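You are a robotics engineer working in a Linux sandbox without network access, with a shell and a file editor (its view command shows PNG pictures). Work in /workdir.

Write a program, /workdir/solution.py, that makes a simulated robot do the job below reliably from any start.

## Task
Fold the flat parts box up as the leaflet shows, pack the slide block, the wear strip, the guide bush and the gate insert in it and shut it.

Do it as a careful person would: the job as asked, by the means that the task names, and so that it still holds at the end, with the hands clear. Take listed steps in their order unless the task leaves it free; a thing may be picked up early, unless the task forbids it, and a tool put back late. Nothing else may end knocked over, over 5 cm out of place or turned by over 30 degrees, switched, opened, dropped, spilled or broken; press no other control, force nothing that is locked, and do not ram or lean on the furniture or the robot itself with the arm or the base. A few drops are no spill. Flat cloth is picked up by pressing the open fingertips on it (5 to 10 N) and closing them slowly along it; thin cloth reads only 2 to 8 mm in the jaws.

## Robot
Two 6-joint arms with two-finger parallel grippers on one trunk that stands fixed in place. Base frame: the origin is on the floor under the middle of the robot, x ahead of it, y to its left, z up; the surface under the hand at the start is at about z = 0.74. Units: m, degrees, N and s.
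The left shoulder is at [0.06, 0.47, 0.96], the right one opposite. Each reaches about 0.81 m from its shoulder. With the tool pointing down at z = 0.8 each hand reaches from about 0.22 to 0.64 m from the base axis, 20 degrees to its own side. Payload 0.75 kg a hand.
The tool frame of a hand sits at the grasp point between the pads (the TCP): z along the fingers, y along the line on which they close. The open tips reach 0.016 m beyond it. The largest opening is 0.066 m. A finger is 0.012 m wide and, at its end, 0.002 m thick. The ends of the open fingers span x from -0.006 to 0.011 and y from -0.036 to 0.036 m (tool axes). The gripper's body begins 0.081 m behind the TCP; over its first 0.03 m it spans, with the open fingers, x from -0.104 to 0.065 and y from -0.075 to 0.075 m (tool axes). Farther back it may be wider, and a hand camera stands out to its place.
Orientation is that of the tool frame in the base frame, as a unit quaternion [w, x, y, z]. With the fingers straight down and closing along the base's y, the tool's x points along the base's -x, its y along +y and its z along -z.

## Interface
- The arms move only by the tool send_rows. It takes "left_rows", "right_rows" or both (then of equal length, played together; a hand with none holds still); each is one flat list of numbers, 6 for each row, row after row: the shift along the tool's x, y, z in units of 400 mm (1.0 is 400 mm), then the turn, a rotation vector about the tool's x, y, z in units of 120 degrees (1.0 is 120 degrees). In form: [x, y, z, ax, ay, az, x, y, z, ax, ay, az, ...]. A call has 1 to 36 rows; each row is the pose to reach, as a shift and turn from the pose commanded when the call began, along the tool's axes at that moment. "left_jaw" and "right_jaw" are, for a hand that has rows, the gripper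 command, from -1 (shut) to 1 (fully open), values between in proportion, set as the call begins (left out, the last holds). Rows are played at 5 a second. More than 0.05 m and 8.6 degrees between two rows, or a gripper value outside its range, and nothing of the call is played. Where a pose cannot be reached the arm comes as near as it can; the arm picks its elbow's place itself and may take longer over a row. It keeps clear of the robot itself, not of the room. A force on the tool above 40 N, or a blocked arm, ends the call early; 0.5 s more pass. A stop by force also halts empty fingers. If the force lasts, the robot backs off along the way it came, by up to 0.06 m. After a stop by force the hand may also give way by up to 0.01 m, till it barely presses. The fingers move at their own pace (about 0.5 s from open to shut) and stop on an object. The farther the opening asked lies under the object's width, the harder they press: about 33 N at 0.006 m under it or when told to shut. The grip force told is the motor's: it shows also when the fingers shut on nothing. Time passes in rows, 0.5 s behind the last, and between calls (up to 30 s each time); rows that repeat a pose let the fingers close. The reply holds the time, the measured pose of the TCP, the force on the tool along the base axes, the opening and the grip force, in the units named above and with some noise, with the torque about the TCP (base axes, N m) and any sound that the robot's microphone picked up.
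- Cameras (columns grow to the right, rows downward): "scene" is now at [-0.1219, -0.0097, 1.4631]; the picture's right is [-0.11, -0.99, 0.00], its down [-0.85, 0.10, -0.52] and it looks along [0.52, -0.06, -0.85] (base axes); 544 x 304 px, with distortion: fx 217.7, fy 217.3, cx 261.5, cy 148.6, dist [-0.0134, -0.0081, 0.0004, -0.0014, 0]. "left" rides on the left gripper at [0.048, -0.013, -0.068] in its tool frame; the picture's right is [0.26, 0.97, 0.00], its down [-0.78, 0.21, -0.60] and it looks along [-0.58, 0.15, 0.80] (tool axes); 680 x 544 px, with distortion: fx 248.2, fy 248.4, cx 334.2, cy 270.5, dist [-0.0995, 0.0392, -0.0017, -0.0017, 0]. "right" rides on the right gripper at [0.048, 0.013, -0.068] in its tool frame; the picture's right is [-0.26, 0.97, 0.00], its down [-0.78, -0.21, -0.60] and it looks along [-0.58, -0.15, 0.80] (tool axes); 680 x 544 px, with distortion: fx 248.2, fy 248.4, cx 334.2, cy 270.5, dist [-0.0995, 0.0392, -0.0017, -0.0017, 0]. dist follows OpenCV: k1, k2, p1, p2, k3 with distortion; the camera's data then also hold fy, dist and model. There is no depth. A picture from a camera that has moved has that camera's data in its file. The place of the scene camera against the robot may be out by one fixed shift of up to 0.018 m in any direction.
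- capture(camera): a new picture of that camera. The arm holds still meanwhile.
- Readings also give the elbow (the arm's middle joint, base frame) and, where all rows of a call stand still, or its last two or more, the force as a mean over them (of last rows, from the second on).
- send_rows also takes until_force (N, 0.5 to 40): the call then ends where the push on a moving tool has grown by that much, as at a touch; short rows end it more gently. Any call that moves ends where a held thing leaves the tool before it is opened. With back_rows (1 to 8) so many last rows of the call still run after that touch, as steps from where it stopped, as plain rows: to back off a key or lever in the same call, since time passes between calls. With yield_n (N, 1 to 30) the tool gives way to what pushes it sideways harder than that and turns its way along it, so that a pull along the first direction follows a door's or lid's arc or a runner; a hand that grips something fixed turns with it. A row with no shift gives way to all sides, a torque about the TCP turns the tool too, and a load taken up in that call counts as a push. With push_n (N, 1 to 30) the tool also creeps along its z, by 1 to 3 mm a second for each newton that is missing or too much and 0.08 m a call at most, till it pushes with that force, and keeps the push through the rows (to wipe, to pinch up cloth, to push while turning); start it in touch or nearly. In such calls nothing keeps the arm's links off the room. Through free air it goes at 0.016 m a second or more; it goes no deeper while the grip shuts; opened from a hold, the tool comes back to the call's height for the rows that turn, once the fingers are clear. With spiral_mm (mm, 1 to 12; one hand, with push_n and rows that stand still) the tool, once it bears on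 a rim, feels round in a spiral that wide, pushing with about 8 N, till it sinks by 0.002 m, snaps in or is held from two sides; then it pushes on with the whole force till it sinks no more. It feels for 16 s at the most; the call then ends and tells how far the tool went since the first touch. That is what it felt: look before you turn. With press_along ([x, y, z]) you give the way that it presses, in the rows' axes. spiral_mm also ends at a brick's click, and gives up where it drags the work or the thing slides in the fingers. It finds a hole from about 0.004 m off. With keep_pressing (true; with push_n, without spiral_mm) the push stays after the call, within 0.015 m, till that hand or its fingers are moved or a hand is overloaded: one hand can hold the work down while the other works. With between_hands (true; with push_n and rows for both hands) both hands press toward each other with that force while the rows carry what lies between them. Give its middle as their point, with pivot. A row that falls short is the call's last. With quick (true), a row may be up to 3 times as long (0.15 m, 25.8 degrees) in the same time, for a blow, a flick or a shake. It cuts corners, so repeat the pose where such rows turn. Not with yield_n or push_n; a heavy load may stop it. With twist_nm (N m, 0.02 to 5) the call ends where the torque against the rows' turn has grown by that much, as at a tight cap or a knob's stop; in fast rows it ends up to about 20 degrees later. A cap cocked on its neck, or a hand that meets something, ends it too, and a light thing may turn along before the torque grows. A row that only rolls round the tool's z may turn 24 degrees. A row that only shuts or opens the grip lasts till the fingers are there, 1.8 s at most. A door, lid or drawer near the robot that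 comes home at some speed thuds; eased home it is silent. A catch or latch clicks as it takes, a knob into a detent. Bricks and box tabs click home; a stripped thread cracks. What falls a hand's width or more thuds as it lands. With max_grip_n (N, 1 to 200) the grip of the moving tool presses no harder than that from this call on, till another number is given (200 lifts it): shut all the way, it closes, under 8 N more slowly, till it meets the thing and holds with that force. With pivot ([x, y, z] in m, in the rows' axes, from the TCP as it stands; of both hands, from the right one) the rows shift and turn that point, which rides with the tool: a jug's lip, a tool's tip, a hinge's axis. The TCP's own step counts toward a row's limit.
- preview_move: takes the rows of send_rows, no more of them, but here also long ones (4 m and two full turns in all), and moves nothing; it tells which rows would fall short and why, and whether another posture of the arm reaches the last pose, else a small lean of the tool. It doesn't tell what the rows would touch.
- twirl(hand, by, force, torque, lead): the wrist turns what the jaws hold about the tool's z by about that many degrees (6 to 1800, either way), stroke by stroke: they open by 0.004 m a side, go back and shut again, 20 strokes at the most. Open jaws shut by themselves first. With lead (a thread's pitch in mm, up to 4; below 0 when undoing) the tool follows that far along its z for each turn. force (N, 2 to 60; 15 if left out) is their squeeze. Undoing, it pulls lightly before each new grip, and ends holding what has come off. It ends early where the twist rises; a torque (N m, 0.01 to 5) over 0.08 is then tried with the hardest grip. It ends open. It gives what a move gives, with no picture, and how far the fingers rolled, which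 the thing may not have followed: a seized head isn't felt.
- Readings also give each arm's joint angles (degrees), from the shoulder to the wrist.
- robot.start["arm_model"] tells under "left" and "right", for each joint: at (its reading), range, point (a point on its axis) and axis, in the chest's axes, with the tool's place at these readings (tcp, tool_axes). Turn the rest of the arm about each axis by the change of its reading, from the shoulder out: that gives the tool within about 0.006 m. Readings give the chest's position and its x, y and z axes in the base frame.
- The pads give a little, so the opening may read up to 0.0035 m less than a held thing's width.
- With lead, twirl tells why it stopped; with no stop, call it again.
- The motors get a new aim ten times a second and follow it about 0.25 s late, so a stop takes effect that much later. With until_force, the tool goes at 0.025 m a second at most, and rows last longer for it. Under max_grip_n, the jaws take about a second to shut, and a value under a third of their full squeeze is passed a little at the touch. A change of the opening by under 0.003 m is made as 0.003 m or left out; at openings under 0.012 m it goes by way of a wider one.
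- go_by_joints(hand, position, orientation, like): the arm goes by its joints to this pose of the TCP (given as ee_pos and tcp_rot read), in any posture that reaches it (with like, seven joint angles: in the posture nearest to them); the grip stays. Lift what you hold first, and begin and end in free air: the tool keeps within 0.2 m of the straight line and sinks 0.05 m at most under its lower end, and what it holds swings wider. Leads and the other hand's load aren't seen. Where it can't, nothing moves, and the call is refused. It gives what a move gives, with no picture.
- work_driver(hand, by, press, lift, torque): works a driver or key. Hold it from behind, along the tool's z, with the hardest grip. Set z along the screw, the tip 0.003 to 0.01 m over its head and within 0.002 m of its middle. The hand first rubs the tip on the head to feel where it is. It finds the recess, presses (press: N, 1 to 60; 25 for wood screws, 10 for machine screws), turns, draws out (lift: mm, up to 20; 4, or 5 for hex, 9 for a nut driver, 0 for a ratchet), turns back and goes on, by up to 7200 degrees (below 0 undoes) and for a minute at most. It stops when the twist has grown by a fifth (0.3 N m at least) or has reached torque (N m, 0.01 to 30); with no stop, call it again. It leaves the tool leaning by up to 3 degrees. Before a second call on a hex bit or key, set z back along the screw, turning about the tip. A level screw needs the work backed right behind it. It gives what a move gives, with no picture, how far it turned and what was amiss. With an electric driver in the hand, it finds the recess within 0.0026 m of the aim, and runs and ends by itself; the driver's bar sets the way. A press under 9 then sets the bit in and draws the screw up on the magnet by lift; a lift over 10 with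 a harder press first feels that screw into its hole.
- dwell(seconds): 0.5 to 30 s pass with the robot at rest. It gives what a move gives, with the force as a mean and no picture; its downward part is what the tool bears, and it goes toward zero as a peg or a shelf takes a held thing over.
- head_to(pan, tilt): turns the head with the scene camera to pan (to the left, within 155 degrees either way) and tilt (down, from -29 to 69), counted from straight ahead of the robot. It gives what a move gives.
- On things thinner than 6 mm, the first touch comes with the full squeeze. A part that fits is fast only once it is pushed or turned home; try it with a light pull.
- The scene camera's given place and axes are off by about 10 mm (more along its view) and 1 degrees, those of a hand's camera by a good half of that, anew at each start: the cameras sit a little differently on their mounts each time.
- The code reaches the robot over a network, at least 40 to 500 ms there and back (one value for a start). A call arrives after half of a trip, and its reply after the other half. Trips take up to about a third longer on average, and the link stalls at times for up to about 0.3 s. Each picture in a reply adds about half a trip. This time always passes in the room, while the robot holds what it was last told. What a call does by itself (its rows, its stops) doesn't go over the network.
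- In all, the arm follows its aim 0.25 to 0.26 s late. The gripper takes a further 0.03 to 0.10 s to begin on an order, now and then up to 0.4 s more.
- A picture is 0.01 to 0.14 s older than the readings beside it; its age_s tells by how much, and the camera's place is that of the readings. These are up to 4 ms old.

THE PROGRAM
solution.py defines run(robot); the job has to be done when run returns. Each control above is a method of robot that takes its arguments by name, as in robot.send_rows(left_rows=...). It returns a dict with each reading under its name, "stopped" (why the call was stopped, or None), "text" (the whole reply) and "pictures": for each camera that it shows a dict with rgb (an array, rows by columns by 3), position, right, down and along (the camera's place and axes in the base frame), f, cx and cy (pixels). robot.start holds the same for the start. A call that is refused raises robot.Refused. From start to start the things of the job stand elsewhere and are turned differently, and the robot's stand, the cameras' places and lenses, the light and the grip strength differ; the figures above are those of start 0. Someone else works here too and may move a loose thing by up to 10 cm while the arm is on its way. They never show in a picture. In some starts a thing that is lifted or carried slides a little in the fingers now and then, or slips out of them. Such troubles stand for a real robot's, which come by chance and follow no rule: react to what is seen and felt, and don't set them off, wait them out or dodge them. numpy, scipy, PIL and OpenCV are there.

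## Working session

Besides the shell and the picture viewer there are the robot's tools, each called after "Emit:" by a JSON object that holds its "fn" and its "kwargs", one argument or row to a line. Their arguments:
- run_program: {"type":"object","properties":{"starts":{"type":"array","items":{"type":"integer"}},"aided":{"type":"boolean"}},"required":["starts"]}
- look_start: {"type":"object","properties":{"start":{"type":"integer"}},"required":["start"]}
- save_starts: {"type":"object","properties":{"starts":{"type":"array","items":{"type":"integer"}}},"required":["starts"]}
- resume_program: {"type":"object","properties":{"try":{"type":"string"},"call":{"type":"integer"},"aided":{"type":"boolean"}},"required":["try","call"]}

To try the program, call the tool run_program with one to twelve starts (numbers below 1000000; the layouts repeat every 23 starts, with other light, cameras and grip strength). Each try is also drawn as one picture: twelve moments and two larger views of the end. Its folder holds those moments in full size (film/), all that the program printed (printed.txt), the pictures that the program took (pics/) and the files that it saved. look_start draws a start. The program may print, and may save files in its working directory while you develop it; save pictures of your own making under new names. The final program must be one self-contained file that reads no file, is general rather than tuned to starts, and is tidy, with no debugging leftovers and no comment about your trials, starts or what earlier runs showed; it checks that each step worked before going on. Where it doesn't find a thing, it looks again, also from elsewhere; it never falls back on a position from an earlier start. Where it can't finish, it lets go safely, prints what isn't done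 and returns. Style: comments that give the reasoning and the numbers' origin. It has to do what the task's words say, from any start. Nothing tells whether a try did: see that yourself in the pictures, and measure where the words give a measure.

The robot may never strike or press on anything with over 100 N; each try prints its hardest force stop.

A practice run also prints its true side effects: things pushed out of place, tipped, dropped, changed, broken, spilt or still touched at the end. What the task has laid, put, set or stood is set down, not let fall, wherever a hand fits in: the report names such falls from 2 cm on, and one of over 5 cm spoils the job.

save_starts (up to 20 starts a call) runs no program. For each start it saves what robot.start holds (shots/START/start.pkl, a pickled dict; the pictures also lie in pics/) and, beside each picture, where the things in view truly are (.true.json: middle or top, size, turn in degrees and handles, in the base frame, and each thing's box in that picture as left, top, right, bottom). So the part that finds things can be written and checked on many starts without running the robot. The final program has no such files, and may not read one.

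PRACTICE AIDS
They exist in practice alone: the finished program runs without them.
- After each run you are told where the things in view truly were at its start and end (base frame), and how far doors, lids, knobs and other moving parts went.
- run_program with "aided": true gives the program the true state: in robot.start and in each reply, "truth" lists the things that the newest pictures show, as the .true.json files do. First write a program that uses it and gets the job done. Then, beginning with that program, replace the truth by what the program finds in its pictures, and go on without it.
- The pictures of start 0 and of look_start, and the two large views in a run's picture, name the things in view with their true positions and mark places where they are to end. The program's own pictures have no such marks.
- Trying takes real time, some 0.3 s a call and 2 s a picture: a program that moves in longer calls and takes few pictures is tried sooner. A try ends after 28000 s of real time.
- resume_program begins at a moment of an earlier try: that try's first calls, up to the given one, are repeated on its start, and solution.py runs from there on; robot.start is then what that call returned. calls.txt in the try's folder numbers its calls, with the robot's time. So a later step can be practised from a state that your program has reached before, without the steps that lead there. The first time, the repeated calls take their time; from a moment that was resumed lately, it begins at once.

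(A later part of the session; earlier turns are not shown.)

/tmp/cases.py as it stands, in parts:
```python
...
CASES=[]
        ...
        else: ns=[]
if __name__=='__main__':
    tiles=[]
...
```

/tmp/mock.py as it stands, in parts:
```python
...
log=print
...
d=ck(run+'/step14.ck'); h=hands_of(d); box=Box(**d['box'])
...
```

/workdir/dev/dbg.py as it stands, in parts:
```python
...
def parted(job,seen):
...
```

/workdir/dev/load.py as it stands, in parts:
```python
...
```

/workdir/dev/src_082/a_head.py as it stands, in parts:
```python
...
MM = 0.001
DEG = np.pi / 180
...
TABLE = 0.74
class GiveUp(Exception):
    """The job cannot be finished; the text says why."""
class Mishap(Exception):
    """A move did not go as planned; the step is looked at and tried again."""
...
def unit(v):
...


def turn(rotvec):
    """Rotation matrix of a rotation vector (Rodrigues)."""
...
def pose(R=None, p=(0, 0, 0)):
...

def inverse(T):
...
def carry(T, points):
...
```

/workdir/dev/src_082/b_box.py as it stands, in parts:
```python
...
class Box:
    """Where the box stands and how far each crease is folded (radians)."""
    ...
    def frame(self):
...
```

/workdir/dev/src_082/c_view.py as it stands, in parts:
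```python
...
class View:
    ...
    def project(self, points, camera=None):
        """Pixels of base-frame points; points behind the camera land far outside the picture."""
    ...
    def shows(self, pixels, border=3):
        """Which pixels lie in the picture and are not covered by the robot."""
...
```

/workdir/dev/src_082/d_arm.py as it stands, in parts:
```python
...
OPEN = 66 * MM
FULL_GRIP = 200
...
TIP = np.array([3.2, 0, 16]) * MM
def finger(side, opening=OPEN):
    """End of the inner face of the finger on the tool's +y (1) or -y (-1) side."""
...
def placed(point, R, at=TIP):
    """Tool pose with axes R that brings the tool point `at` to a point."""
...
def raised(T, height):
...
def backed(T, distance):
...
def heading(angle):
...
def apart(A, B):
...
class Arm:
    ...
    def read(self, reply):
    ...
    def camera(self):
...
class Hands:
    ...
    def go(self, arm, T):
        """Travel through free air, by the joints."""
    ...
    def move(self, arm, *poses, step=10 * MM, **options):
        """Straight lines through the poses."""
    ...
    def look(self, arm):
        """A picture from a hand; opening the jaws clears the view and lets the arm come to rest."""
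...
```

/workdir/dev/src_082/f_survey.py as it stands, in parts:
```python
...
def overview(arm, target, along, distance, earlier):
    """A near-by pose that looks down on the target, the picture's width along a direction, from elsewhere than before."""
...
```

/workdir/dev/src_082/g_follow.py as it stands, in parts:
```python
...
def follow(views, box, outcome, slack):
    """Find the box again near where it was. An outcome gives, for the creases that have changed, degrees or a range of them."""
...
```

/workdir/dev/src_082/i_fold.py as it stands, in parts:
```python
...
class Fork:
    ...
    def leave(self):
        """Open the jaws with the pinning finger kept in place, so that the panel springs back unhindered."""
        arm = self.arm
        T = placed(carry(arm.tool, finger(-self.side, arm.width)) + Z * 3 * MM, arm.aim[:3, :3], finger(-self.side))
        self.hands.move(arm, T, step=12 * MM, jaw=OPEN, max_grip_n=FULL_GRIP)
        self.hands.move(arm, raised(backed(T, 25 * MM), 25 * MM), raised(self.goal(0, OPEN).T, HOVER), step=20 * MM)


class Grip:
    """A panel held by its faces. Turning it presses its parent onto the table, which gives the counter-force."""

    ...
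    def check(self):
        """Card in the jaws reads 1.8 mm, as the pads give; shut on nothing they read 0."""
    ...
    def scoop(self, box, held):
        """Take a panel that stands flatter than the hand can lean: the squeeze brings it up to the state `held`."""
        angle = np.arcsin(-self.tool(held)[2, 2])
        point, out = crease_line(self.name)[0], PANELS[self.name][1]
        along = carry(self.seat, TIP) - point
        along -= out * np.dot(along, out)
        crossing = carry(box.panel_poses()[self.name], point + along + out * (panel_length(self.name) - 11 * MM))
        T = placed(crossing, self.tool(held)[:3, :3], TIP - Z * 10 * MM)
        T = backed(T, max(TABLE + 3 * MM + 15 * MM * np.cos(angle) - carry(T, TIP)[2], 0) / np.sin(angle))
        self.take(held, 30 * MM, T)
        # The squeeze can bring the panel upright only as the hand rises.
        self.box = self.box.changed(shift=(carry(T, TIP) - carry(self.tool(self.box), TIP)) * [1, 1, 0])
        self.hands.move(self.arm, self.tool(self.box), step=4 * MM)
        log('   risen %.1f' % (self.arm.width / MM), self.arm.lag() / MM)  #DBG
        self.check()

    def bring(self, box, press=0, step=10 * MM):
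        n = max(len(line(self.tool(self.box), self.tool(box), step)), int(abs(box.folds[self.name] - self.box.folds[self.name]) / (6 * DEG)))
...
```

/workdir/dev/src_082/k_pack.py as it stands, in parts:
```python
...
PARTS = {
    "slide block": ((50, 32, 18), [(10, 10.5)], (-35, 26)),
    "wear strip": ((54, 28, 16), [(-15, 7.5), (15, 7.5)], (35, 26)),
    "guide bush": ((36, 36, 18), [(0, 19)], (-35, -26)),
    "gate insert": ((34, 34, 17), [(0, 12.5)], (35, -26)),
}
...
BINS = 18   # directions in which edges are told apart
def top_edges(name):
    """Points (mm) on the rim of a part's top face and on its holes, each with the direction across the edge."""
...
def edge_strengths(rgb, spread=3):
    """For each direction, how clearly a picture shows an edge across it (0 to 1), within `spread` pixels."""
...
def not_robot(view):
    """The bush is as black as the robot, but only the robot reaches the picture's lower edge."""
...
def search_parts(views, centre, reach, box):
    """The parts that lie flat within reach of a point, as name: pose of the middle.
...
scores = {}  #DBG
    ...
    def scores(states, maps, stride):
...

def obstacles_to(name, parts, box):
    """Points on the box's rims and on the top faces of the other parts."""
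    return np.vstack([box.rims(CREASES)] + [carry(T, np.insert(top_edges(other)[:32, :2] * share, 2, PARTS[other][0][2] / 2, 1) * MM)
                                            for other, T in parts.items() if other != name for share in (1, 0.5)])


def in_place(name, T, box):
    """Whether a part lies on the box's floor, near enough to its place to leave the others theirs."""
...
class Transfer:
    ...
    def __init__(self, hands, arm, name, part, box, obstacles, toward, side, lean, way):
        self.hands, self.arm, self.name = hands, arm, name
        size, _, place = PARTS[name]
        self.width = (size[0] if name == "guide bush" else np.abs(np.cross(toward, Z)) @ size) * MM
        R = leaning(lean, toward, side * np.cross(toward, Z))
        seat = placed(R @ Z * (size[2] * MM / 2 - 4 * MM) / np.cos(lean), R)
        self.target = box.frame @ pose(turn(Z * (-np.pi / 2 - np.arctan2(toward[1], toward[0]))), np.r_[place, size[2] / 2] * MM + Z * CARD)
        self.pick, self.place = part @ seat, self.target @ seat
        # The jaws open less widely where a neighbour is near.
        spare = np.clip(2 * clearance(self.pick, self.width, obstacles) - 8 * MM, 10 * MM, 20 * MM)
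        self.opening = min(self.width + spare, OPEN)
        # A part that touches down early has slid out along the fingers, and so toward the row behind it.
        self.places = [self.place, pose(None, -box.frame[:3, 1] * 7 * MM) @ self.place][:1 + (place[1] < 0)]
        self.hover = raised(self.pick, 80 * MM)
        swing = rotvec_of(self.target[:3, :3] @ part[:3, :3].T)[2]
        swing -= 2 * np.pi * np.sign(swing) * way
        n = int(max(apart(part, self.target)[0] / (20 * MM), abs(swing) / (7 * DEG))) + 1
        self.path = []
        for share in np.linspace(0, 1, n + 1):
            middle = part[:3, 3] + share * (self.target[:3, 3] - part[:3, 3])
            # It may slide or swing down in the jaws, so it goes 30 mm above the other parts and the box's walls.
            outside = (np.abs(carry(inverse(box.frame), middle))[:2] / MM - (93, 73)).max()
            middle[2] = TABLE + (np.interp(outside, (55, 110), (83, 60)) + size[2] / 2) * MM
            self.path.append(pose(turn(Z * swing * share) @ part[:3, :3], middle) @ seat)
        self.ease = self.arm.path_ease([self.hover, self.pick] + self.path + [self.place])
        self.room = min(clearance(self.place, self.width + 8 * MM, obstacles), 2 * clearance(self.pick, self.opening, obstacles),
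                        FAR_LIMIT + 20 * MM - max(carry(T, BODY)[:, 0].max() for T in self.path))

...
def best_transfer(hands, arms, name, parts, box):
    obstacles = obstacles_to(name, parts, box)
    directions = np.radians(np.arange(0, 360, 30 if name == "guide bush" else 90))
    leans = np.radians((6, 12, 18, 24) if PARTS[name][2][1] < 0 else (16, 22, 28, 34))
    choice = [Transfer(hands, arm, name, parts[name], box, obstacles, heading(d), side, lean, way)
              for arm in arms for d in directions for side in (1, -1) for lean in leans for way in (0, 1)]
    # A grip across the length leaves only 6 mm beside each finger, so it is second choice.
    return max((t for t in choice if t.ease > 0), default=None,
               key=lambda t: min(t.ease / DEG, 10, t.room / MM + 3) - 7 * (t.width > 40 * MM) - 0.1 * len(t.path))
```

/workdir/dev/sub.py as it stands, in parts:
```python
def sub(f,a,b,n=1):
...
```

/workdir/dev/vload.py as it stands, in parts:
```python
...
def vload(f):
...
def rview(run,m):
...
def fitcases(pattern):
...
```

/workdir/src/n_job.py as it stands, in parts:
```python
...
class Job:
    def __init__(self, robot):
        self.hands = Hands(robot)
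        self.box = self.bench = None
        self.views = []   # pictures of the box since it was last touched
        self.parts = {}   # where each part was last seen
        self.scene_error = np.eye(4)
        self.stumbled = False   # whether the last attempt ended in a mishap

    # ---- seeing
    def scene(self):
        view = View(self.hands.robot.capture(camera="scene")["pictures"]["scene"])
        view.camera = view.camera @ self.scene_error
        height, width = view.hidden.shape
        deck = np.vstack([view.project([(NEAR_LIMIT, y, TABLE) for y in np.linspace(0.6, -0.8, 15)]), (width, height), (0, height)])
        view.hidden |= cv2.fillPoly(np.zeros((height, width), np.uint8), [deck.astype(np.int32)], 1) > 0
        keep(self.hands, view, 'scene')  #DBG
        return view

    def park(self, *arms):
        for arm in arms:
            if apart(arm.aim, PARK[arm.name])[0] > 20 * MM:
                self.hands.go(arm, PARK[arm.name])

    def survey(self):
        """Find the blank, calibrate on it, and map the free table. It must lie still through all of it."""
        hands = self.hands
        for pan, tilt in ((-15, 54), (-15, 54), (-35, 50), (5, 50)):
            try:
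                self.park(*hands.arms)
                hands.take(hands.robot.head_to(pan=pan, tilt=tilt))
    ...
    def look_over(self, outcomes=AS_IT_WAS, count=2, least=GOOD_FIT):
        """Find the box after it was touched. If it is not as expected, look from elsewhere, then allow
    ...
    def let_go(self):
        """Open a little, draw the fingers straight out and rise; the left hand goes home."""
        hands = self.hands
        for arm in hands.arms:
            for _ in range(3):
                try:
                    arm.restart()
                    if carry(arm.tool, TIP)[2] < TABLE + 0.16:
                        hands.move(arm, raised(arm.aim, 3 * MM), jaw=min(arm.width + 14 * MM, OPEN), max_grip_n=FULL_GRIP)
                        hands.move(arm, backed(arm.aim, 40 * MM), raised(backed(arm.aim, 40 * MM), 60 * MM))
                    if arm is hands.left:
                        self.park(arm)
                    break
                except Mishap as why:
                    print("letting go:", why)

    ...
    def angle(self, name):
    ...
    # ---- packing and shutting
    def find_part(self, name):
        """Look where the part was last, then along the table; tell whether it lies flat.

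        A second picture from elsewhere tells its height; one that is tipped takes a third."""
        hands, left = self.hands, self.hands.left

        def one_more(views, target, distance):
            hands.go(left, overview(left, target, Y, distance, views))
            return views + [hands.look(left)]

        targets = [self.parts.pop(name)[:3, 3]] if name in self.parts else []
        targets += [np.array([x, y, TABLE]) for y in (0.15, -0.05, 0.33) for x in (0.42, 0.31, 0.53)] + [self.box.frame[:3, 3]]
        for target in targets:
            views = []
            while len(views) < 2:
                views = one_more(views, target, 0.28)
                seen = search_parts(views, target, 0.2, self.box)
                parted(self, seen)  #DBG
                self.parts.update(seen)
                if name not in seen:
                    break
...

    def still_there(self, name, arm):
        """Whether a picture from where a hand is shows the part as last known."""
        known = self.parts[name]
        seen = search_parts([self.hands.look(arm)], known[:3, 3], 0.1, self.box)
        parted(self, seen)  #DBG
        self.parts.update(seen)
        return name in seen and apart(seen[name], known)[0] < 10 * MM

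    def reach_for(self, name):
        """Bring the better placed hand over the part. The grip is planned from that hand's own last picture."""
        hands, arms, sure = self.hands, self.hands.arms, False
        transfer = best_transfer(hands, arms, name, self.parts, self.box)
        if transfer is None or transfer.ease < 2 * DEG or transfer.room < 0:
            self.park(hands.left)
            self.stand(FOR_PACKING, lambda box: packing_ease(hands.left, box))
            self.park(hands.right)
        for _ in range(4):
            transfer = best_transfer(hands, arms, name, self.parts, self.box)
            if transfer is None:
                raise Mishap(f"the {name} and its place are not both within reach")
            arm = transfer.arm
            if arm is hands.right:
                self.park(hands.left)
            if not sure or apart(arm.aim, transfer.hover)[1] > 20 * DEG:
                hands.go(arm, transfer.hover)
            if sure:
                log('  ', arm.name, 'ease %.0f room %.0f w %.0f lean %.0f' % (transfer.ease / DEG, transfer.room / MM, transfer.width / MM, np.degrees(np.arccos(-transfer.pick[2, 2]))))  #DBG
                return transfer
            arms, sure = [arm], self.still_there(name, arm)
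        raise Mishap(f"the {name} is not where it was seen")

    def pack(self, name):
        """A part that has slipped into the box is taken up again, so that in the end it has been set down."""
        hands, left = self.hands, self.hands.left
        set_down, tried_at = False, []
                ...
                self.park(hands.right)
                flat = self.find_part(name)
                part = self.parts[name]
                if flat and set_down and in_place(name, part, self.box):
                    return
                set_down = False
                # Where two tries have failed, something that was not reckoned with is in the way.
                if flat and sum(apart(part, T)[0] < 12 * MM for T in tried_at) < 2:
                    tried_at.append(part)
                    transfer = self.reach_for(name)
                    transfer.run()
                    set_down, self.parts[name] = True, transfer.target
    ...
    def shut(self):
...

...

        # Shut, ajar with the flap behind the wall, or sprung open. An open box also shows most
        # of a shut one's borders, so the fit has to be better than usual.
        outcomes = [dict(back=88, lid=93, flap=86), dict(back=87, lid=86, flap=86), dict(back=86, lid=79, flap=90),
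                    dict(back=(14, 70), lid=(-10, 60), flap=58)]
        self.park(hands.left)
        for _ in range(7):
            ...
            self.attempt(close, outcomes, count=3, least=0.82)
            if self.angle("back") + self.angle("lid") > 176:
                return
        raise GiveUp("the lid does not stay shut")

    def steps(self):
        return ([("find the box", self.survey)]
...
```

```bash
cd /workdir && python3 - <<'E'
import re,glob,collections
D=collections.defaultdict(list); R=[]
for f in sorted(glob.glob('runs/08[012]_*/log.txt')):
    w=None
    for l in open(f):
        m=re.search(r'(left|right) ease (-?\d+) room (-?\d+) w (\d+)',l)
        if m: w=int(m[4]); R.append(int(m[3]))
        m=re.match(r'   width ([\d.]+)',l)
        if m: D[w].append(round(float(m[1])-w,1))
for k in D: print(k,sorted(D[k])[:4],sorted(D[k])[-6:],len(D[k]))
print(sorted(R)[:30])
E
cat dev/sub.py; cat /tmp/mock.py | head -40
```

```text
50 [-0.7, -0.5, -0.5, -0.4] [-0.5, -0.5, -0.4, -0.4, -0.3, 0.8] 7
28 [-28.0, -28.0, -0.7, -0.6] [-0.4, -0.3, -0.3, -0.3, -0.3, -0.3] 53
36 [-36.0, -36.0, -36.0, -3.6] [-0.6, -0.6, -0.6, -0.6, -0.6, -0.6] 57
34 [-34.0, -34.0, -0.7, -0.6] [0.0, 0.0, 0.0, 0.2, 0.3, 1.0] 46
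32 [-0.5, -0.4, -0.4, -0.4] [0.0, 0.0, 0.0, 0.0, 0.4, 2.3] 45
54 [-0.3, -0.2] [-0.3, -0.2] 2
[-8, -8, -8, -8, -8, -8, -8, -8, -8, -6, -5, -2, -1, -1, 0, 0, 0, 0, 0, 0, 1, 1, 1, 2, 2, 2, 2, 2, 2, 2]
def sub(f,a,b,n=1):
    f='/workdir/'+f; s=open(f).read(); assert s.count(a)>=1,(f,a); open(f,'w').write(s.replace(a,b) if n==0 else s.replace(a,b,n))
exec(open('/workdir/dev/vload.py').read())
import zlib,glob
def ck(f): return pickle.loads(zlib.decompress(open(f,'rb').read()))
class H: pass
def hands_of(d):
    h=H(); h.left,h.right=h.arms=Arm('left'),Arm('right')
    for a,v in zip(h.arms,d['arms']): vars(a).update(v)
    return h
log=print
run='/workdir/runs/081_start103'; M=meta(run); V={m['n']:m for m in M['views']}
d=ck(run+'/step14.ck'); h=hands_of(d); box=Box(**d['box'])
views=[rview(run,V[n]) for n in (687,690,693)]
parts=search_parts(views,np.array([.45,.17,.75]),0.15,box); print({k:v[:3,3]/MM for k,v in parts.items()})
t0=time.time(); T=search_tipped(views,'slide block',np.array([.41,.12,.75]),[T for n,T in parts.items() if n!='slide block']); print(time.time()-t0)
parts['slide block']=T
h.go=lambda a,T: print('go',T[:3,3]/MM,a.ease(T)/DEG); h.move=lambda a,*P,**k: (print('move',P[-1][:3,3]/MM,k),setattr(a,'aim',P[-1])); h.settle=lambda a:0
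t0=time.time(); shove(h,'slide block',parts,box); print(time.time()-t0)
views=[rview(run,V[n]) for n in (738,741)]
parts=search_parts(views,np.array([.45,.17,.75]),0.15,box)
t=best_transfer(h,h.arms,'slide block',parts,box); print('103 block',t.ease/DEG,t.room/MM,t.width/MM,t.opening/MM,t.pick[:3,2]*100)
for run in sorted(glob.glob('/workdir/runs/081_*'))[:6]:
    for k,name in enumerate(PARTS):
        d=ck(run+'/step%d.ck'%(13+k)); h=hands_of(d); box=Box(**d['box']); off=d['more']['off']
        parts={n:pose(turn(Z*t['yaw']*DEG),np.array(t['centre'])+off) for n,t in d['all'].items() if n in PARTS}
        t=best_transfer(h,h.arms,name,parts,box); print(run[-9:],name,t and 'ease %.0f room %.0f w %.0f open %.0f'%(t.ease/DEG,t.room/MM,t.width/MM,t.opening/MM))
    print([l.strip() for l in open(run+'/log.txt') if re.search(r't ease \d+ room',l)][:5])
```

```bash
cd /workdir && cat > /tmp/t1.py <<'E'
exec(open('/workdir/dev/vload.py').read())
outs=[dict(back=88, lid=93, flap=86), dict(back=87, lid=86, flap=86), dict(back=86, lid=79, flap=90), dict(back=(14, 70), lid=(-10, 60), flap=58), dict(back=(14, 70), lid=(-10, 60), flap=(20,70))]
n=0
for run,f,views,prior,got,true in fitcases('082_*'):
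    if len(f['outcomes'])==4 and 'lid' in f['outcomes'][0] and (true.folds['lid']<85*DEG or run.endswith(('113','114'))) and not run.endswith('115'):
        vs=views(); o=[]
        for oc in outs[:1]+outs[3:]:
            t0=time.time(); b=follow(vs,prior,oc,24*MM); o.append('%.2f/%d B%d L%d F%d (%.0fs)'%(b.fit,b.support,b.folds['back']/DEG,b.folds['lid']/DEG,b.folds['flap']/DEG,time.time()-t0))
        print(run[-3:],f['views'],'true B%d L%d F%d'%tuple(true.folds[k]/DEG for k in ('back','lid','flap')),' | '.join(o),list(search_parts(vs,true.frame[:3,3],0.07,true)),flush=True)
        n+=1
        if n>13: break
E
timeout 550 python3 /tmp/t1.py
```

```text
113 [1176, 1179, 1182] true B50 L51 F35 0.63/33 B85 L93 F86 (2s) | 0.65/87 B66 L31 F57 (5s) | 0.78/339 B66 L32 F36 (9s) ['slide block', 'guide bush']
113 [1179, 1182, 1185] true B50 L51 F35 0.68/77 B88 L93 F86 (3s) | 0.64/65 B65 L34 F58 (7s) | 0.62/35 B67 L32 F27 (8s) ['slide block', 'guide bush']
113 [1188, 1191, 1194] true B50 L51 F35 0.68/71 B88 L92 F86 (3s) | 0.61/9 B32 L42 F57 (8s) | 0.72/177 B49 L51 F42 (10s) ['slide block', 'guide bush']
113 [1188, 1191, 1194] true B50 L51 F35 0.68/71 B88 L92 F86 (3s) | 0.61/9 B32 L42 F57 (8s) | 0.72/177 B49 L51 F42 (9s) ['slide block', 'guide bush']
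113 [1199, 1202, 1205] true B50 L51 F35 0.61/7 B87 L93 F86 (3s) | 0.71/175 B65 L28 F59 (10s) | 0.71/175 B66 L27 F60 (10s) []
113 [1199, 1202, 1205] true B50 L51 F35 0.61/7 B87 L93 F86 (2s) | 0.71/175 B65 L28 F59 (6s) | 0.71/175 B66 L27 F60 (7s) []
114 [1270, 1273, 1276] true B50 L51 F35 0.79/213 B88 L92 F86 (2s) | 0.75/260 B48 L53 F57 (6s) | 0.91/584 B49 L51 F34 (8s) ['guide bush']
114 [1273, 1276, 1279] true B50 L51 F35 0.79/207 B88 L92 F86 (3s) | 0.76/274 B49 L52 F58 (7s) | 0.91/581 B49 L51 F34 (9s) ['guide bush']
114 [1282, 1285, 1288] true B50 L51 F35 0.79/210 B89 L92 F86 (2s) | 0.77/290 B49 L52 F58 (7s) | 0.90/572 B49 L52 F34 (8s) ['guide bush']
114 [1282, 1285, 1288] true B50 L51 F35 0.79/210 B89 L92 F86 (2s) | 0.77/290 B49 L52 F58 (6s) | 0.90/572 B49 L52 F34 (6s) ['guide bush']
114 [1293, 1296, 1299] true B50 L51 F35 0.76/163 B88 L93 F86 (2s) | 0.72/208 B51 L50 F57 (5s) | 0.72/200 B64 L35 F36 (7s) ['guide bush', 'slide block']
114 [1293, 1296, 1299] true B50 L51 F35 0.76/163 B88 L93 F86 (2s) | 0.72/208 B51 L50 F57 (6s) | 0.72/200 B64 L35 F36 (6s) ['guide bush', 'slide block']
116 [1341, 1344, 1347] true B49 L43 F57 0.76/130 B88 L93 F86 (2s) | 0.93/515 B50 L42 F57 (7s) | 0.94/522 B49 L43 F57 (7s) ['guide bush']
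116 [1381, 1384, 1387] true B48 L42 F57 0.77/190 B91 L93 F86 (2s) | 0.88/464 B47 L42 F57 (6s) | 0.89/476 B48 L42 F58 (7s) []
```

```bash
cd /workdir && python3 - <<'E'
exec(open('/workdir/dev/sub.py').read())
sub('src/i_fold.py','''        """Open the jaws with the pinning finger kept in place, so that the panel springs back unhindered."""
        arm = self.arm
        T = placed(carry(arm.tool, finger(-self.side, arm.width)) + Z * 3 * MM, arm.aim[:3, :3], finger(-self.side))
        self.hands.move(arm, T, step=12 * MM, jaw=OPEN, max_grip_n=FULL_GRIP)
''','''        """Open the jaws with the pinning finger kept in place, so that the panel springs back unhindered.

        The jaws are quicker than the arm, so they open fully only when the finger no longer presses."""
        arm = self.arm
        pin = carry(arm.tool, finger(-self.side, arm.width)) + Z * 3 * MM
        for opening in (min(arm.width + 5 * MM, OPEN), OPEN):
            T = placed(pin, arm.aim[:3, :3], finger(-self.side, opening))
            self.hands.move(arm, T, step=12 * MM, jaw=opening, max_grip_n=FULL_GRIP)
''')
sub('src/n_job.py','''        """Open a little, draw the fingers straight out and rise; the left hand goes home."""
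        hands = self.hands
        for arm in hands.arms:
            for _ in range(3):
''','''        """Open a little, draw the fingers straight out and rise; the left hand goes home.

        At the end of its reach a hand can leave only by coming nearer to its shoulder."""
        hands = self.hands
        for arm in hands.arms:
            for nearer in (0, 15 * MM, 40 * MM):
''')
sub('src/n_job.py','''                        hands.move(arm, backed(arm.aim, 40 * MM), raised(backed(arm.aim, 40 * MM), 60 * MM))
''','''                        out = pose(None, nearer * unit((arm.shoulder - arm.aim[:3, 3]) * [1, 1, 0])) @ backed(arm.aim, 40 * MM)
                        hands.move(arm, out, raised(out, 60 * MM))
''')
sub('src/n_job.py','''        # Shut, ajar with the flap behind the wall, or sprung open. An open box also shows most
        # of a shut one's borders, so the fit has to be better than usual.
        outcomes = [dict(back=88, lid=93, flap=86), dict(back=87, lid=86, flap=86), dict(back=86, lid=79, flap=90),
                    dict(back=(14, 70), lid=(-10, 60), flap=58)]
''','''        # Shut, ajar with the flap behind the wall, or sprung open. An open box also shows most of
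        # a shut one's borders, so the fit has to be better than usual, and no part may be in sight.
        outcomes = [dict(back=88, lid=93, flap=86), dict(back=87, lid=86, flap=86), dict(back=86, lid=79, flap=90),
                    dict(back=50, lid=48, flap=(20, 70)), dict(back=(14, 70), lid=(-10, 60), flap=58)]
''')
sub('src/n_job.py','''            if self.angle("back") + self.angle("lid") > 176:
                return
''','''            if self.angle("back") + self.angle("lid") > 176:
                if not search_parts(self.views[-3:], self.box.frame[:3, 3], 50 * MM, self.box):
                    return
                self.look_over(outcomes[3:])
''')
sub('src/k_pack.py','''        self.opening = min(self.width + spare, OPEN)
''','''        self.opening = min(self.width + spare, OPEN)
        # With a wall between them too, the jaws would take the whole box along.
        x, y, z = carry(inverse(self.pick), obstacles[obstacles[:, 2] > part[2, 3]]).T
        self.alone = not np.any((np.abs(x) < 15 * MM) & (np.abs(y) < self.opening / 2) & (z < TIP[2]))
''')
sub('src/k_pack.py','if t.ease > 0), default','if t.ease > 0 and t.alone), default')
sub('src/k_pack.py','''        self.check()
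        try:
''','''        if arm.width > self.width + 1.7 * MM:   # the part alone reads within 1 mm, and card adds 2.7
            raise Mishap(f"the jaws hold more than the {self.name}")
        self.check()
        try:
''')
E
cat > /tmp/t1.py <<'E'
exec(open('/workdir/dev/vload.py').read())
for run,f,views,prior,got,true in fitcases('08[01]_*'):
    if len(f['outcomes'])==4 and 'lid' in f['outcomes'][0]:
        vs=views(); scores.clear()
        src=search_parts(vs,true.frame[:3,3],0.05,true)
        b=follow(vs,prior,dict(back=50, lid=48, flap=(20, 70)),24*MM) 
        print(run[-3:],'true B%d L%d F%d'%tuple(true.folds[k]/DEG for k in ('back','lid','flap')),'%.2f'%f['fit'],'open alt %.2f'%b.fit,list(src),scores,flush=True)
E
timeout 550 python3 /tmp/t1.py
```

```text
t69 true B87 L92 F86 0.86 open alt 0.48 [] {}
t69 true B87 L95 F84 0.86 open alt 0.47 [] {}
t71 true B87 L93 F86 0.88 open alt 0.45 [] {}
t71 true B87 L95 F84 0.87 open alt 0.39 [] {}
t72 true B48 L42 F57 0.62 open alt 0.62 [] {}
t72 true B48 L42 F57 0.87 open alt 0.60 [] {}
t72 true B87 L94 F85 0.86 open alt 0.50 [] {}
t75 true B87 L92 F87 0.95 open alt 0.51 [] {}
t77 true B87 L92 F86 0.95 open alt 0.39 [] {}
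t81 true B87 L92 F87 0.86 open alt 0.43 [] {}
t83 true B48 L42 F57 0.76 open alt 0.82 [] {}
t83 true B48 L42 F57 0.89 open alt 0.62 [] {}
t83 true B87 L93 F86 0.96 open alt 0.45 [] {}
t86 true B87 L92 F86 0.94 open alt 0.45 [] {}
t87 true B87 L92 F86 0.96 open alt 0.47 [] {}
t88 true B87 L92 F87 0.95 open alt 0.41 [] {}
t90 true B87 L93 F86 0.94 open alt 0.43 [] {}
t91 true B87 L93 F86 0.98 open alt 0.49 [] {}
100 true B87 L92 F86 0.93 open alt 0.38 [] {}
101 true B87 L93 F86 0.97 open alt 0.45 [] {}
102 true B87 L93 F86 0.95 open alt 0.48 [] {}
103 true B87 L92 F87 0.95 open alt 0.46 [] {}
105 true B87 L92 F86 0.88 open alt 0.37 [] {}
107 true B87 L92 F86 0.96 open alt 0.43 [] {}
108 true B87 L92 F86 0.93 open alt 0.44 [] {}
112 true B87 L92 F87 0.95 open alt 0.44 [] {}
t93 true B87 L93 F85 0.96 open alt 0.44 [] {}
t96 true B87 L92 F86 0.96 open alt 0.48 [] {}
t97 true B87 L92 F86 0.96 open alt 0.47 [] {}
t99 true B87 L92 F87 0.89 open alt 0.50 [] {}
```

```bash
cd /workdir && python3 /tmp/cases.py
```

```text
0 113 wear strip 90 [382.8  39.5 766. ] 11 8
1 113 gate insert 180 [453.8 -49.5 748. ] 11 7
2 114 slide block 4 [396.6 -19.5 801. ] 11 7
3 114 gate insert 180 [289.6  14.5 748. ] 11 4
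4 116 slide block 3 [391. -26. 801.] 11 7
5 116 gate insert 90 [309.  55. 757.] 11 6
6 117 gate insert 90 [334.8   7.5 757. ] 11 5
7 118 slide block 32 [358.1 139.4 773. ] 12 9
8 118 gate insert 180 [283.1  -5.6 748. ] 11 4
9 119 slide block 22 [412.5  31.3 758. ] 15 12
10 119 gate insert 90 [347.5 -50.7 778. ] 11 5
11 120 wear strip 90 [442.3  50.5 766. ] 11 8
12 120 gate insert 90 [ 296.3 -120.5  760. ] 11 3
13 121 wear strip 90 [321.5  33.8 766. ] 11 5
14 122 slide block 25 [413.1 -18.3 760. ] 14 9
15 122 guide bush 90 [367.1   3.7 758. ] 12 7
16 122 gate insert 90 [428.1 -62.3 757. ] 11 7
17 123 slide block 90 [346.9 -53.  768. ] 12 5
18 123 guide bush 16 [349.9 -64.  798. ] 15 9
19 123 gate insert 90 [255.9 -22.  757. ] 11 4
20 124 slide block 146 [390.2  16.5 768. ] 14 10
21 124 gate insert 90 [362.2 -40.5 760. ] 11 5
```

View /tmp/m.png

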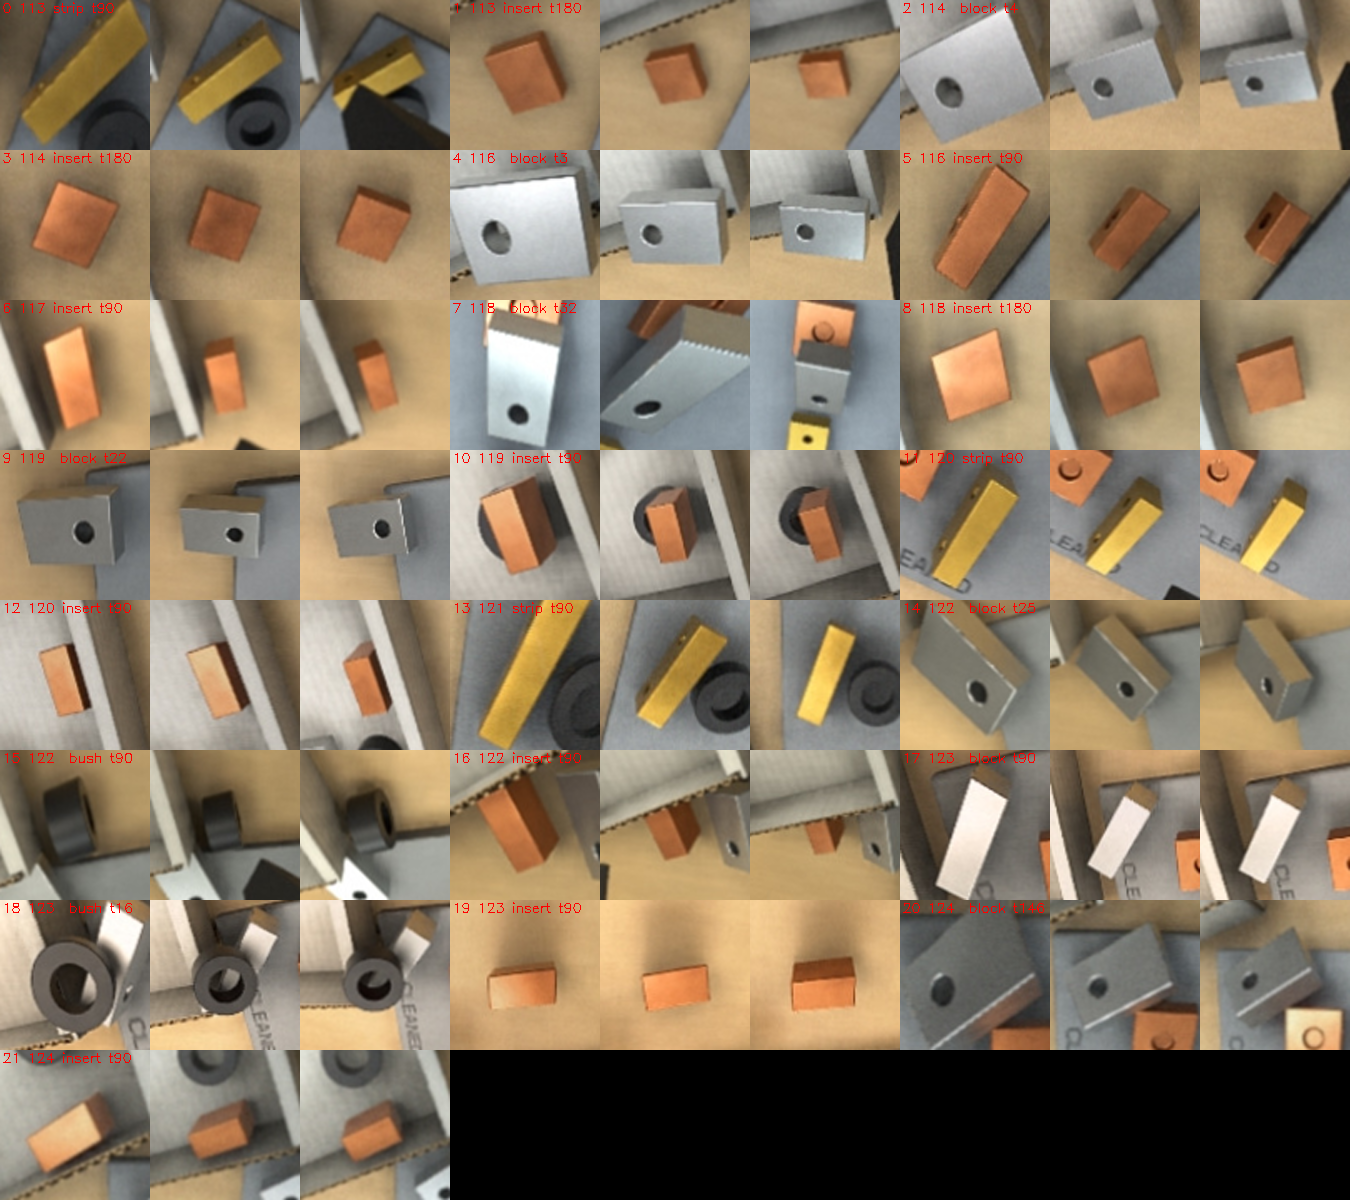

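```bash
cd /workdir && cat > /tmp/t2.py <<'E'
import sys
src=open('/tmp/cases.py').read().replace("__name__=='__main__'","False"); exec(src)
exec(open('/tmp/tip.py').read())
half=int(sys.argv[1]); 
for k,c in enumerate(CASES):
    if k%2!=half or (len(sys.argv)>2 and str(k) not in sys.argv[2].split(',')): continue
    rng=np.random.default_rng(k); a=rng.uniform(0,6.28); centre=c['p']+50*MM*heading(a); centre[2]=TABLE
    vs=[rview(c['run'],m) for m in c['ms']]; box=Box(**c['ms'][-1]['box'])
    others={}
    for v in vs: others.update({n:T for n,T in search_parts([v],centre,0.12,box).items() if n!=c['name']})
    t0=time.time(); INFO.clear(); T=search_tipped(vs,c['name'],centre,others,box)
    print(k,c['name'][5:],'t%d'%c['t']['tilt'],'z%.0f'%(c['p'][2]/MM),'| err',None if T is None else (T[:3,3]-c['p'])/MM,'tilt %.0f'%(np.degrees(np.arccos(T[2,2])) if T is not None else -1),INFO,'%.0fs'%(time.time()-t0),flush=True)
E
cat > /tmp/tip.py <<'E'
INFO=[]
def wire_frame(name):
    size, rows = np.array(PARTS[name][0]) * MM, []
    for k, (x, y, across) in enumerate(top_edges(name)[:32 if name == "gate insert" else None]):
        out = heading(across) * np.sign(heading(across) @ (x, y, 0))
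        rows += [(np.array([x, y, 0]) * MM + up * size[2] / 2, np.cross(out, Z), up, out if k < 32 else up) for up in (Z, -Z)]
    if name != "guide bush":
        rows += [(size * (x, y, z) / 2, Z, x * X, y * Y) for x in (1, -1) for y in (1, -1) for z in (-0.55, 0, 0.55)]
    return np.array(rows).transpose(1, 0, 2)

def search_tipped(views, name, centre, others, box):
    frame, random, count = wire_frame(name), np.random.default_rng(0), 100000
    patch = centre + np.array([(x, y, 20) for x in range(-80, 81, 20) for y in range(-80, 81, 20)]) * MM
    views = sorted(views, key=lambda view: -view.shows(view.project(patch)).mean() / np.linalg.norm(view.camera[:3, 3] - centre))[:4]

    def poses(states):
        R = Rotation.from_euler("ZYZ", states[:, 2:5]).as_matrix()
        return R, np.column_stack([states[:, :2], states[:, 5] - (R[:, 2] @ frame[0].T).min(1)])

    def scores(states, maps, stride):
        R, middle = poses(states)
        points, along, *normals = (each[::stride] @ R.transpose(0, 2, 1) for each in frame)
        points, total = points + middle[:, None], 0
        for view, edges in zip(views, maps):
            pixels = view.project(points)
            du, dv = np.moveaxis(view.project(points + along * MM) - pixels, 2, 0)
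            weight = np.hypot(du, dv) * (np.sum(normals * (view.camera[:3, 3] - points), 3) > 0).any(0) + 1e-9
            u, v = np.moveaxis(np.clip(pixels + 0.5, 0, np.subtract(view.hidden.shape[::-1], 1)).astype(int), 2, 0)
            total += np.average(edges[np.round(np.arctan2(-dv, du) * BINS / np.pi).astype(int) % BINS, v, u], 1, weight)
        return total / len(views) * np.all([np.ones(len(middle), bool)] + [np.linalg.norm(middle - T[:3, 3], axis=1) > 16 * MM for T in others.values()], 0)

    states = np.column_stack([centre[:2] + random.uniform(-0.1, 0.1, (count, 2)), random.uniform(0, 2 * np.pi, count),
                              random.uniform(-20 * DEG, 150 * DEG, count).clip(0, 90 * DEG), random.integers(0, 4, count) * 90 * DEG,
                              TABLE + random.choice([0, 0, 12, 12, 22, 50], count) * MM])
    step = np.array([5 * MM, 5 * MM, 14 * DEG, 14 * DEG, 5 * DEG, 3 * MM])
    for spread, kept, share in ((9, 800, 1), (7, 400, 0.7), (5, 200, 0.5), (3, 100, 0.3), (3, 50, 0.15), (2, 20, 0.1), (2, 1, 0)):
        maps = [np.where(not_robot(view), edge_strengths(view.rgb.astype(np.float32), spread), 0.3) for view in views]
        score = np.concatenate([scores(some, maps, 3 if spread > 7 else 1) for some in np.array_split(states, len(states) // 2000 + 1)])
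        best = states[np.argsort(-score)[:kept]]
        states = np.vstack([best] + [best + random.normal(size=best.shape) * step * share for _ in range(25)])
        states[:, 5] = states[:, 5].clip(TABLE - 2 * MM, TABLE + 55 * MM)
    R, middle = poses(best)
    INFO.append('%.2f' % score.max())
    return pose(R[0], middle[0])
E
export OMP_NUM_THREADS=1; (timeout 570 python3 /tmp/t2.py 0 > /tmp/o0 2>&1 & timeout 570 python3 /tmp/t2.py 1 > /tmp/o1 2>&1; wait); sort -n /tmp/o0 /tmp/o1
```

```text
0 strip t90 z766 | err [ 4.7  3.6 -6.8] tilt 77 ['0.76'] 28s
1 insert t180 z748 | err [ 0.7  0.8 -1.1] tilt 0 ['0.78'] 27s
2  block t4 z801 | err [ 1.8  0.1 -2.9] tilt 0 ['0.68'] 24s
3 insert t180 z748 | err [ 0.7 -0.4 -0.8] tilt 2 ['0.72'] 23s
4  block t3 z801 | err [ 3.8  0.2 -4.1] tilt 5 ['0.73'] 28s
5 insert t90 z757 | err [ 2.5  1.6 -1.5] tilt 89 ['0.77'] 26s
6 insert t90 z757 | err [ 1.2  1.  -1. ] tilt 91 ['0.73'] 24s
7  block t32 z773 | err [ 3.1 -1.3 -2. ] tilt 32 ['0.68'] 29s
8 insert t180 z748 | err [ 2.2 -1.  -0.1] tilt 1 ['0.75'] 25s
9  block t22 z758 | err [ 2.3 -0.9 -1.3] tilt 21 ['0.70'] 28s
10 insert t90 z778 | err [ 1.5 -1.5 -1.5] tilt 89 ['0.80'] 27s
11 strip t90 z766 | err [ 2.4 -0.7  0.5] tilt 89 ['0.72'] 24s
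12 insert t90 z760 | err [ 5.7 -6.  -2.8] tilt 73 ['0.70'] 19s
13 strip t90 z766 | err [ 0.2  1.4 -2.1] tilt 86 ['0.81'] 20s
14  block t25 z760 | err [-2.5 -1.6 -0.1] tilt 24 ['0.68'] 24s
15  bush t90 z758 | err [-1.  -1.4 -1. ] tilt 90 ['0.76'] 21s
16 insert t90 z757 | err [-57.9  59.1  -3.1] tilt 26 ['0.72'] 19s
17  block t90 z768 | err [11.3 -3.8 -5.8] tilt 93 ['0.83'] 24s
18  bush t16 z798 | err [ 10.8  -1.6 -12.6] tilt 16 ['0.73'] 21s
19 insert t90 z757 | err [ 6.1  0.4 -1.4] tilt 90 ['0.77'] 20s
20  block t146 z768 | err [ 4.  -1.5  0.3] tilt 31 ['0.64'] 22s
21 insert t90 z760 | err [ 4.7 -0.8 -1.5] tilt 88 ['0.76'] 19s
```

```bash
cd /workdir && python3 - <<'E'
exec(open('/workdir/dev/sub.py').read())
s=open('src/k_pack.py').read()
a=s.index('def wire_frame(name):'); b=s.index('def obstacles_to(')
s=s[:a]+'''def wire_frame(name):
    """Points on all of a part's edges, their directions, and the normals of the two faces that meet in each."""
    size, rows = np.array(PARTS[name][0]) * MM, []
    # The insert's hole does not go through, so it may be out of sight.
    for k, (x, y, across) in enumerate(top_edges(name)[:32 if name == "gate insert" else None]):
        out = heading(across) * np.sign(heading(across) @ (x, y, 0))
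        rows += [(np.array([x, y, 0]) * MM + up * size[2] / 2, np.cross(out, Z), up, out if k < 32 else up) for up in (Z, -Z)]
    if name != "guide bush":
        rows += [(size * (x, y, z) / 2, Z, x * X, y * Y) for x in (1, -1) for y in (1, -1) for z in (-0.55, 0, 0.55)]
    return np.array(rows).transpose(1, 0, 2)


def search_fallen(views, name, centre, others):
    """Score and pose of a part within 0.1 m of a point; it may stand, lean or lie on something.

    Poses are drawn at random; the best ones are varied by less and less, against ever sharper edges."""
    frame, random, count = wire_frame(name), np.random.default_rng(0), 100000
    patch = centre + np.array([(x, y, 20) for x in range(-80, 81, 20) for y in range(-80, 81, 20)]) * MM
    views = sorted(views, key=lambda view: -view.shows(view.project(patch)).mean() / np.linalg.norm(view.camera[:3, 3] - centre))[:4]

    def poses(states):
        R = Rotation.from_euler("ZYZ", states[:, 2:5]).as_matrix()
        return R, np.column_stack([states[:, :2], states[:, 5] - (R[:, 2] @ frame[0].T).min(1)])

    def edge_scores(states, maps, stride):
        R, middle = poses(states)
        points, along, *normals = (each[::stride] @ R.transpose(0, 2, 1) for each in frame)
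        points, total = points + middle[:, None], 0
        for view, edges in zip(views, maps):
            pixels = view.project(points)
            du, dv = np.moveaxis(view.project(points + along * MM) - pixels, 2, 0)
            weight = np.hypot(du, dv) * (np.sum(normals * (view.camera[:3, 3] - points), 3) > 0).any(0) + 1e-9
            u, v = np.moveaxis(np.clip(pixels + 0.5, 0, np.subtract(view.hidden.shape[::-1], 1)).astype(int), 2, 0)
            total += np.average(edges[np.round(np.arctan2(-dv, du) * BINS / np.pi).astype(int) % BINS, v, u], 1, weight)
        return total / len(views) * np.all([np.linalg.norm(middle - T[:3, 3], axis=1) > 16 * MM for T in others], 0)

    # A state is x, y, the heading of the tilt, the tilt, the turn about the face's normal, and the
    # height of what bears the part: the table, the board, another part or the box's walls.
    states = np.column_stack([centre[:2] + random.uniform(-0.1, 0.1, (count, 2)), random.uniform(0, 2 * np.pi, count),
                              random.uniform(-20, 150, count).clip(0, 90) * DEG, random.integers(0, 4, count) * 90 * DEG,
                              TABLE + random.choice([0, 0, 12, 12, 22, 50], count) * MM])
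    step = np.array([5 * MM, 5 * MM, 14 * DEG, 14 * DEG, 5 * DEG, 3 * MM])
    for spread, kept, share in ((9, 800, 1), (7, 400, 0.7), (5, 200, 0.5), (3, 100, 0.3), (3, 50, 0.15), (2, 20, 0.1), (2, 1, 0)):
        maps = [np.where(not_robot(view), edge_strengths(view.rgb.astype(np.float32), spread), 0.3) for view in views]
        batches = np.array_split(states, len(states) // 2000 + 1)
        score = np.concatenate([edge_scores(batch, maps, 3 if spread > 7 else 1) for batch in batches])
        best = states[np.argsort(-score)[:kept]]
        states = np.vstack([best] + [best + random.normal(size=best.shape) * step * share for _ in range(25)])
        states[:, 5] = states[:, 5].clip(TABLE - 1 * MM, TABLE + 55 * MM)
    (R,), (middle,) = poses(best)
    log('  fallen %.2f' % score.max(), middle / MM, 'tilt %.0f' % np.degrees(np.arccos(R[2, 2])))  #DBG
    return score.max(), pose(turn(Z * np.arctan2(R[1, 0], R[0, 0])) if R[2, 2] > np.cos(8 * DEG) else R, middle)


def lies_flat(T):
    return T[2, 2] > np.cos(1 * DEG)


'''+s[b:]
open('src/k_pack.py','w').write(s)
s=open('src/n_job.py').read()
a=s.index('    def find_part(self, name):'); b=s.index('    def still_there(')
s=s[:a]+'''    def find_part(self, name):
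        """Look where the part was last, then along the table; a second picture from elsewhere tells its height.

        Tells whether it lies in the usual way. If not, all these pictures are searched for it in any pose."""
        hands, left, taken = self.hands, self.hands.left, []
        targets = [self.parts.pop(name)[:3, 3]] if name in self.parts else []
        targets += [np.array([x, y, TABLE]) for y in (0.15, -0.05, 0.33) for x in (0.42, 0.31, 0.53)] + [self.box.frame[:3, 3]]
        for target in targets:
            for earlier in ([], None):
                hands.go(left, overview(left, target, Y, 0.28, taken[-1:] if earlier is None else []))
        raise GiveUp(f"the {name} was not found")

'''+s[b:]
s=s.replace('''            for earlier in ([], None):
                hands.go(left, overview(left, target, Y, 0.28, taken[-1:] if earlier is None else []))
        raise GiveUp(f"the {name} was not found")
''','''            views = []
            while len(views) < 2:
                hands.go(left, overview(left, target, Y, 0.28, views))
                views.append(hands.look(left))
                taken.append(views[-1])
                seen = search_parts(views, target, 0.2, self.box)
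                parted(self, seen)  #DBG
                self.parts.update(seen)
                if name not in seen:
                    break
                target = seen[name][:3, 3]
            else:
                return True
        # Mere clutter can score nearly as well as a dull part, so the place where it was last gets a start of 0.05.
        found, others = [], [T for other, T in self.parts.items() if other != name]
        log('  truly', hands.robot.all.get(name) and (np.array(hands.robot.all[name]['centre']) + self.off) / MM, hands.robot.all.get(name, {}).get('tilt'))  #DBG
        for target in targets[:7] + targets[-1:]:
            score, T = search_fallen(taken, name, target, others)
            found.append((score + 0.05 * (target is targets[0]), T))
            if found[-1][0] > 0.71:
                break
        score, self.parts[name] = max(found, key=lambda pair: pair[0])
        if score < 0.65:
            raise GiveUp(f"the {name} was not found")
        return False
''')
open('src/n_job.py','w').write(s)
sub('src/n_job.py','''    def reach_for(self, name):
        """Bring the better placed hand over the part. The grip is planned from that hand's own last picture."""
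        hands, arms, sure = self.hands, self.hands.arms, False
''','''    def reach_for(self, name, sure):
        """Bring the better placed hand over the part. Unless `sure`, the grip is planned from that hand's own picture."""
        hands, arms = self.hands, self.hands.arms
''')
sub('src/n_job.py','''                flat = self.find_part(name)
                part = self.parts[name]
                if flat and set_down and in_place(name, part, self.box):
                    return
                set_down = False
                # Where two tries have failed, something that was not reckoned with is in the way.
                if flat and sum(apart(part, T)[0] < 12 * MM for T in tried_at) < 2:
                    tried_at.append(part)
                    transfer = self.reach_for(name)
''','''                usual = self.find_part(name)
                part = self.parts[name]
                if set_down and lies_flat(part) and in_place(name, part, self.box):
                    return
                set_down = False
                # Where two tries have failed, something that was not reckoned with is in the way.
                if lies_flat(part) and sum(apart(part, T)[0] < 12 * MM for T in tried_at) < 2:
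                    tried_at.append(part)
                    transfer = self.reach_for(name, sure=not usual)
''')
E
sed -n '/def reach_for/,/def shut/p' src/n_job.py
```

```text
    def reach_for(self, name, sure):
        """Bring the better placed hand over the part. Unless `sure`, the grip is planned from that hand's own picture."""
        hands, arms = self.hands, self.hands.arms
        transfer = best_transfer(hands, arms, name, self.parts, self.box)
        if transfer is None or transfer.ease < 2 * DEG or transfer.room < 0:
            self.park(hands.left)
            self.stand(FOR_PACKING, lambda box: packing_ease(hands.left, box))
            self.park(hands.right)
        for _ in range(4):
            transfer = best_transfer(hands, arms, name, self.parts, self.box)
            if transfer is None:
                raise Mishap(f"the {name} and its place are not both within reach")
            arm = transfer.arm
            if arm is hands.right:
                self.park(hands.left)
            if not sure or apart(arm.aim, transfer.hover)[1] > 20 * DEG:
                hands.go(arm, transfer.hover)
            if sure:
                log('  ', arm.name, 'ease %.0f room %.0f w %.0f lean %.0f' % (transfer.ease / DEG, transfer.room / MM, transfer.width / MM, np.degrees(np.arccos(-transfer.pick[2, 2]))))  #DBG
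                return transfer
            arms, sure = [arm], self.still_there(name, arm)
        raise Mishap(f"the {name} is not where it was seen")

    def pack(self, name):
        """A part that has slipped into the box is taken up again, so that in the end it has been set down."""
        hands, left = self.hands, self.hands.left
        set_down, tried_at = False, []
        for _ in range(14):
            seen, transfer = False, None
            try:
                self.park(hands.right)
                usual = self.find_part(name)
                part = self.parts[name]
                if set_down and lies_flat(part) and in_place(name, part, self.box):
                    return
                set_down = False
                # Where two tries have failed, something that was not reckoned with is in the way.
                if lies_flat(part) and sum(apart(part, T)[0] < 12 * MM for T in tried_at) < 2:
                    tried_at.append(part)
                    transfer = self.reach_for(name, sure=not usual)
                    transfer.run()
                    set_down, self.parts[name] = True, transfer.target
                    seen = self.still_there(name, transfer.arm)
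                else:
                    tried_at = []
                    shove(hands, name, self.parts, self.box)
            except Mishap as why:
                print("mishap:", why)
                log('  MISHAP', why)  #DBG
                if transfer is not None:
                    self.parts[name] = pose(None, np.r_[transfer.arm.tool[:2, 3], TABLE + BOARD])
                self.let_go()
            self.park(left)
            self.views = []
            self.look_over()
            if seen and in_place(name, self.parts[name], self.box):
                return
        raise GiveUp(f"the {name} is not in the box")

    def shut(self):
```

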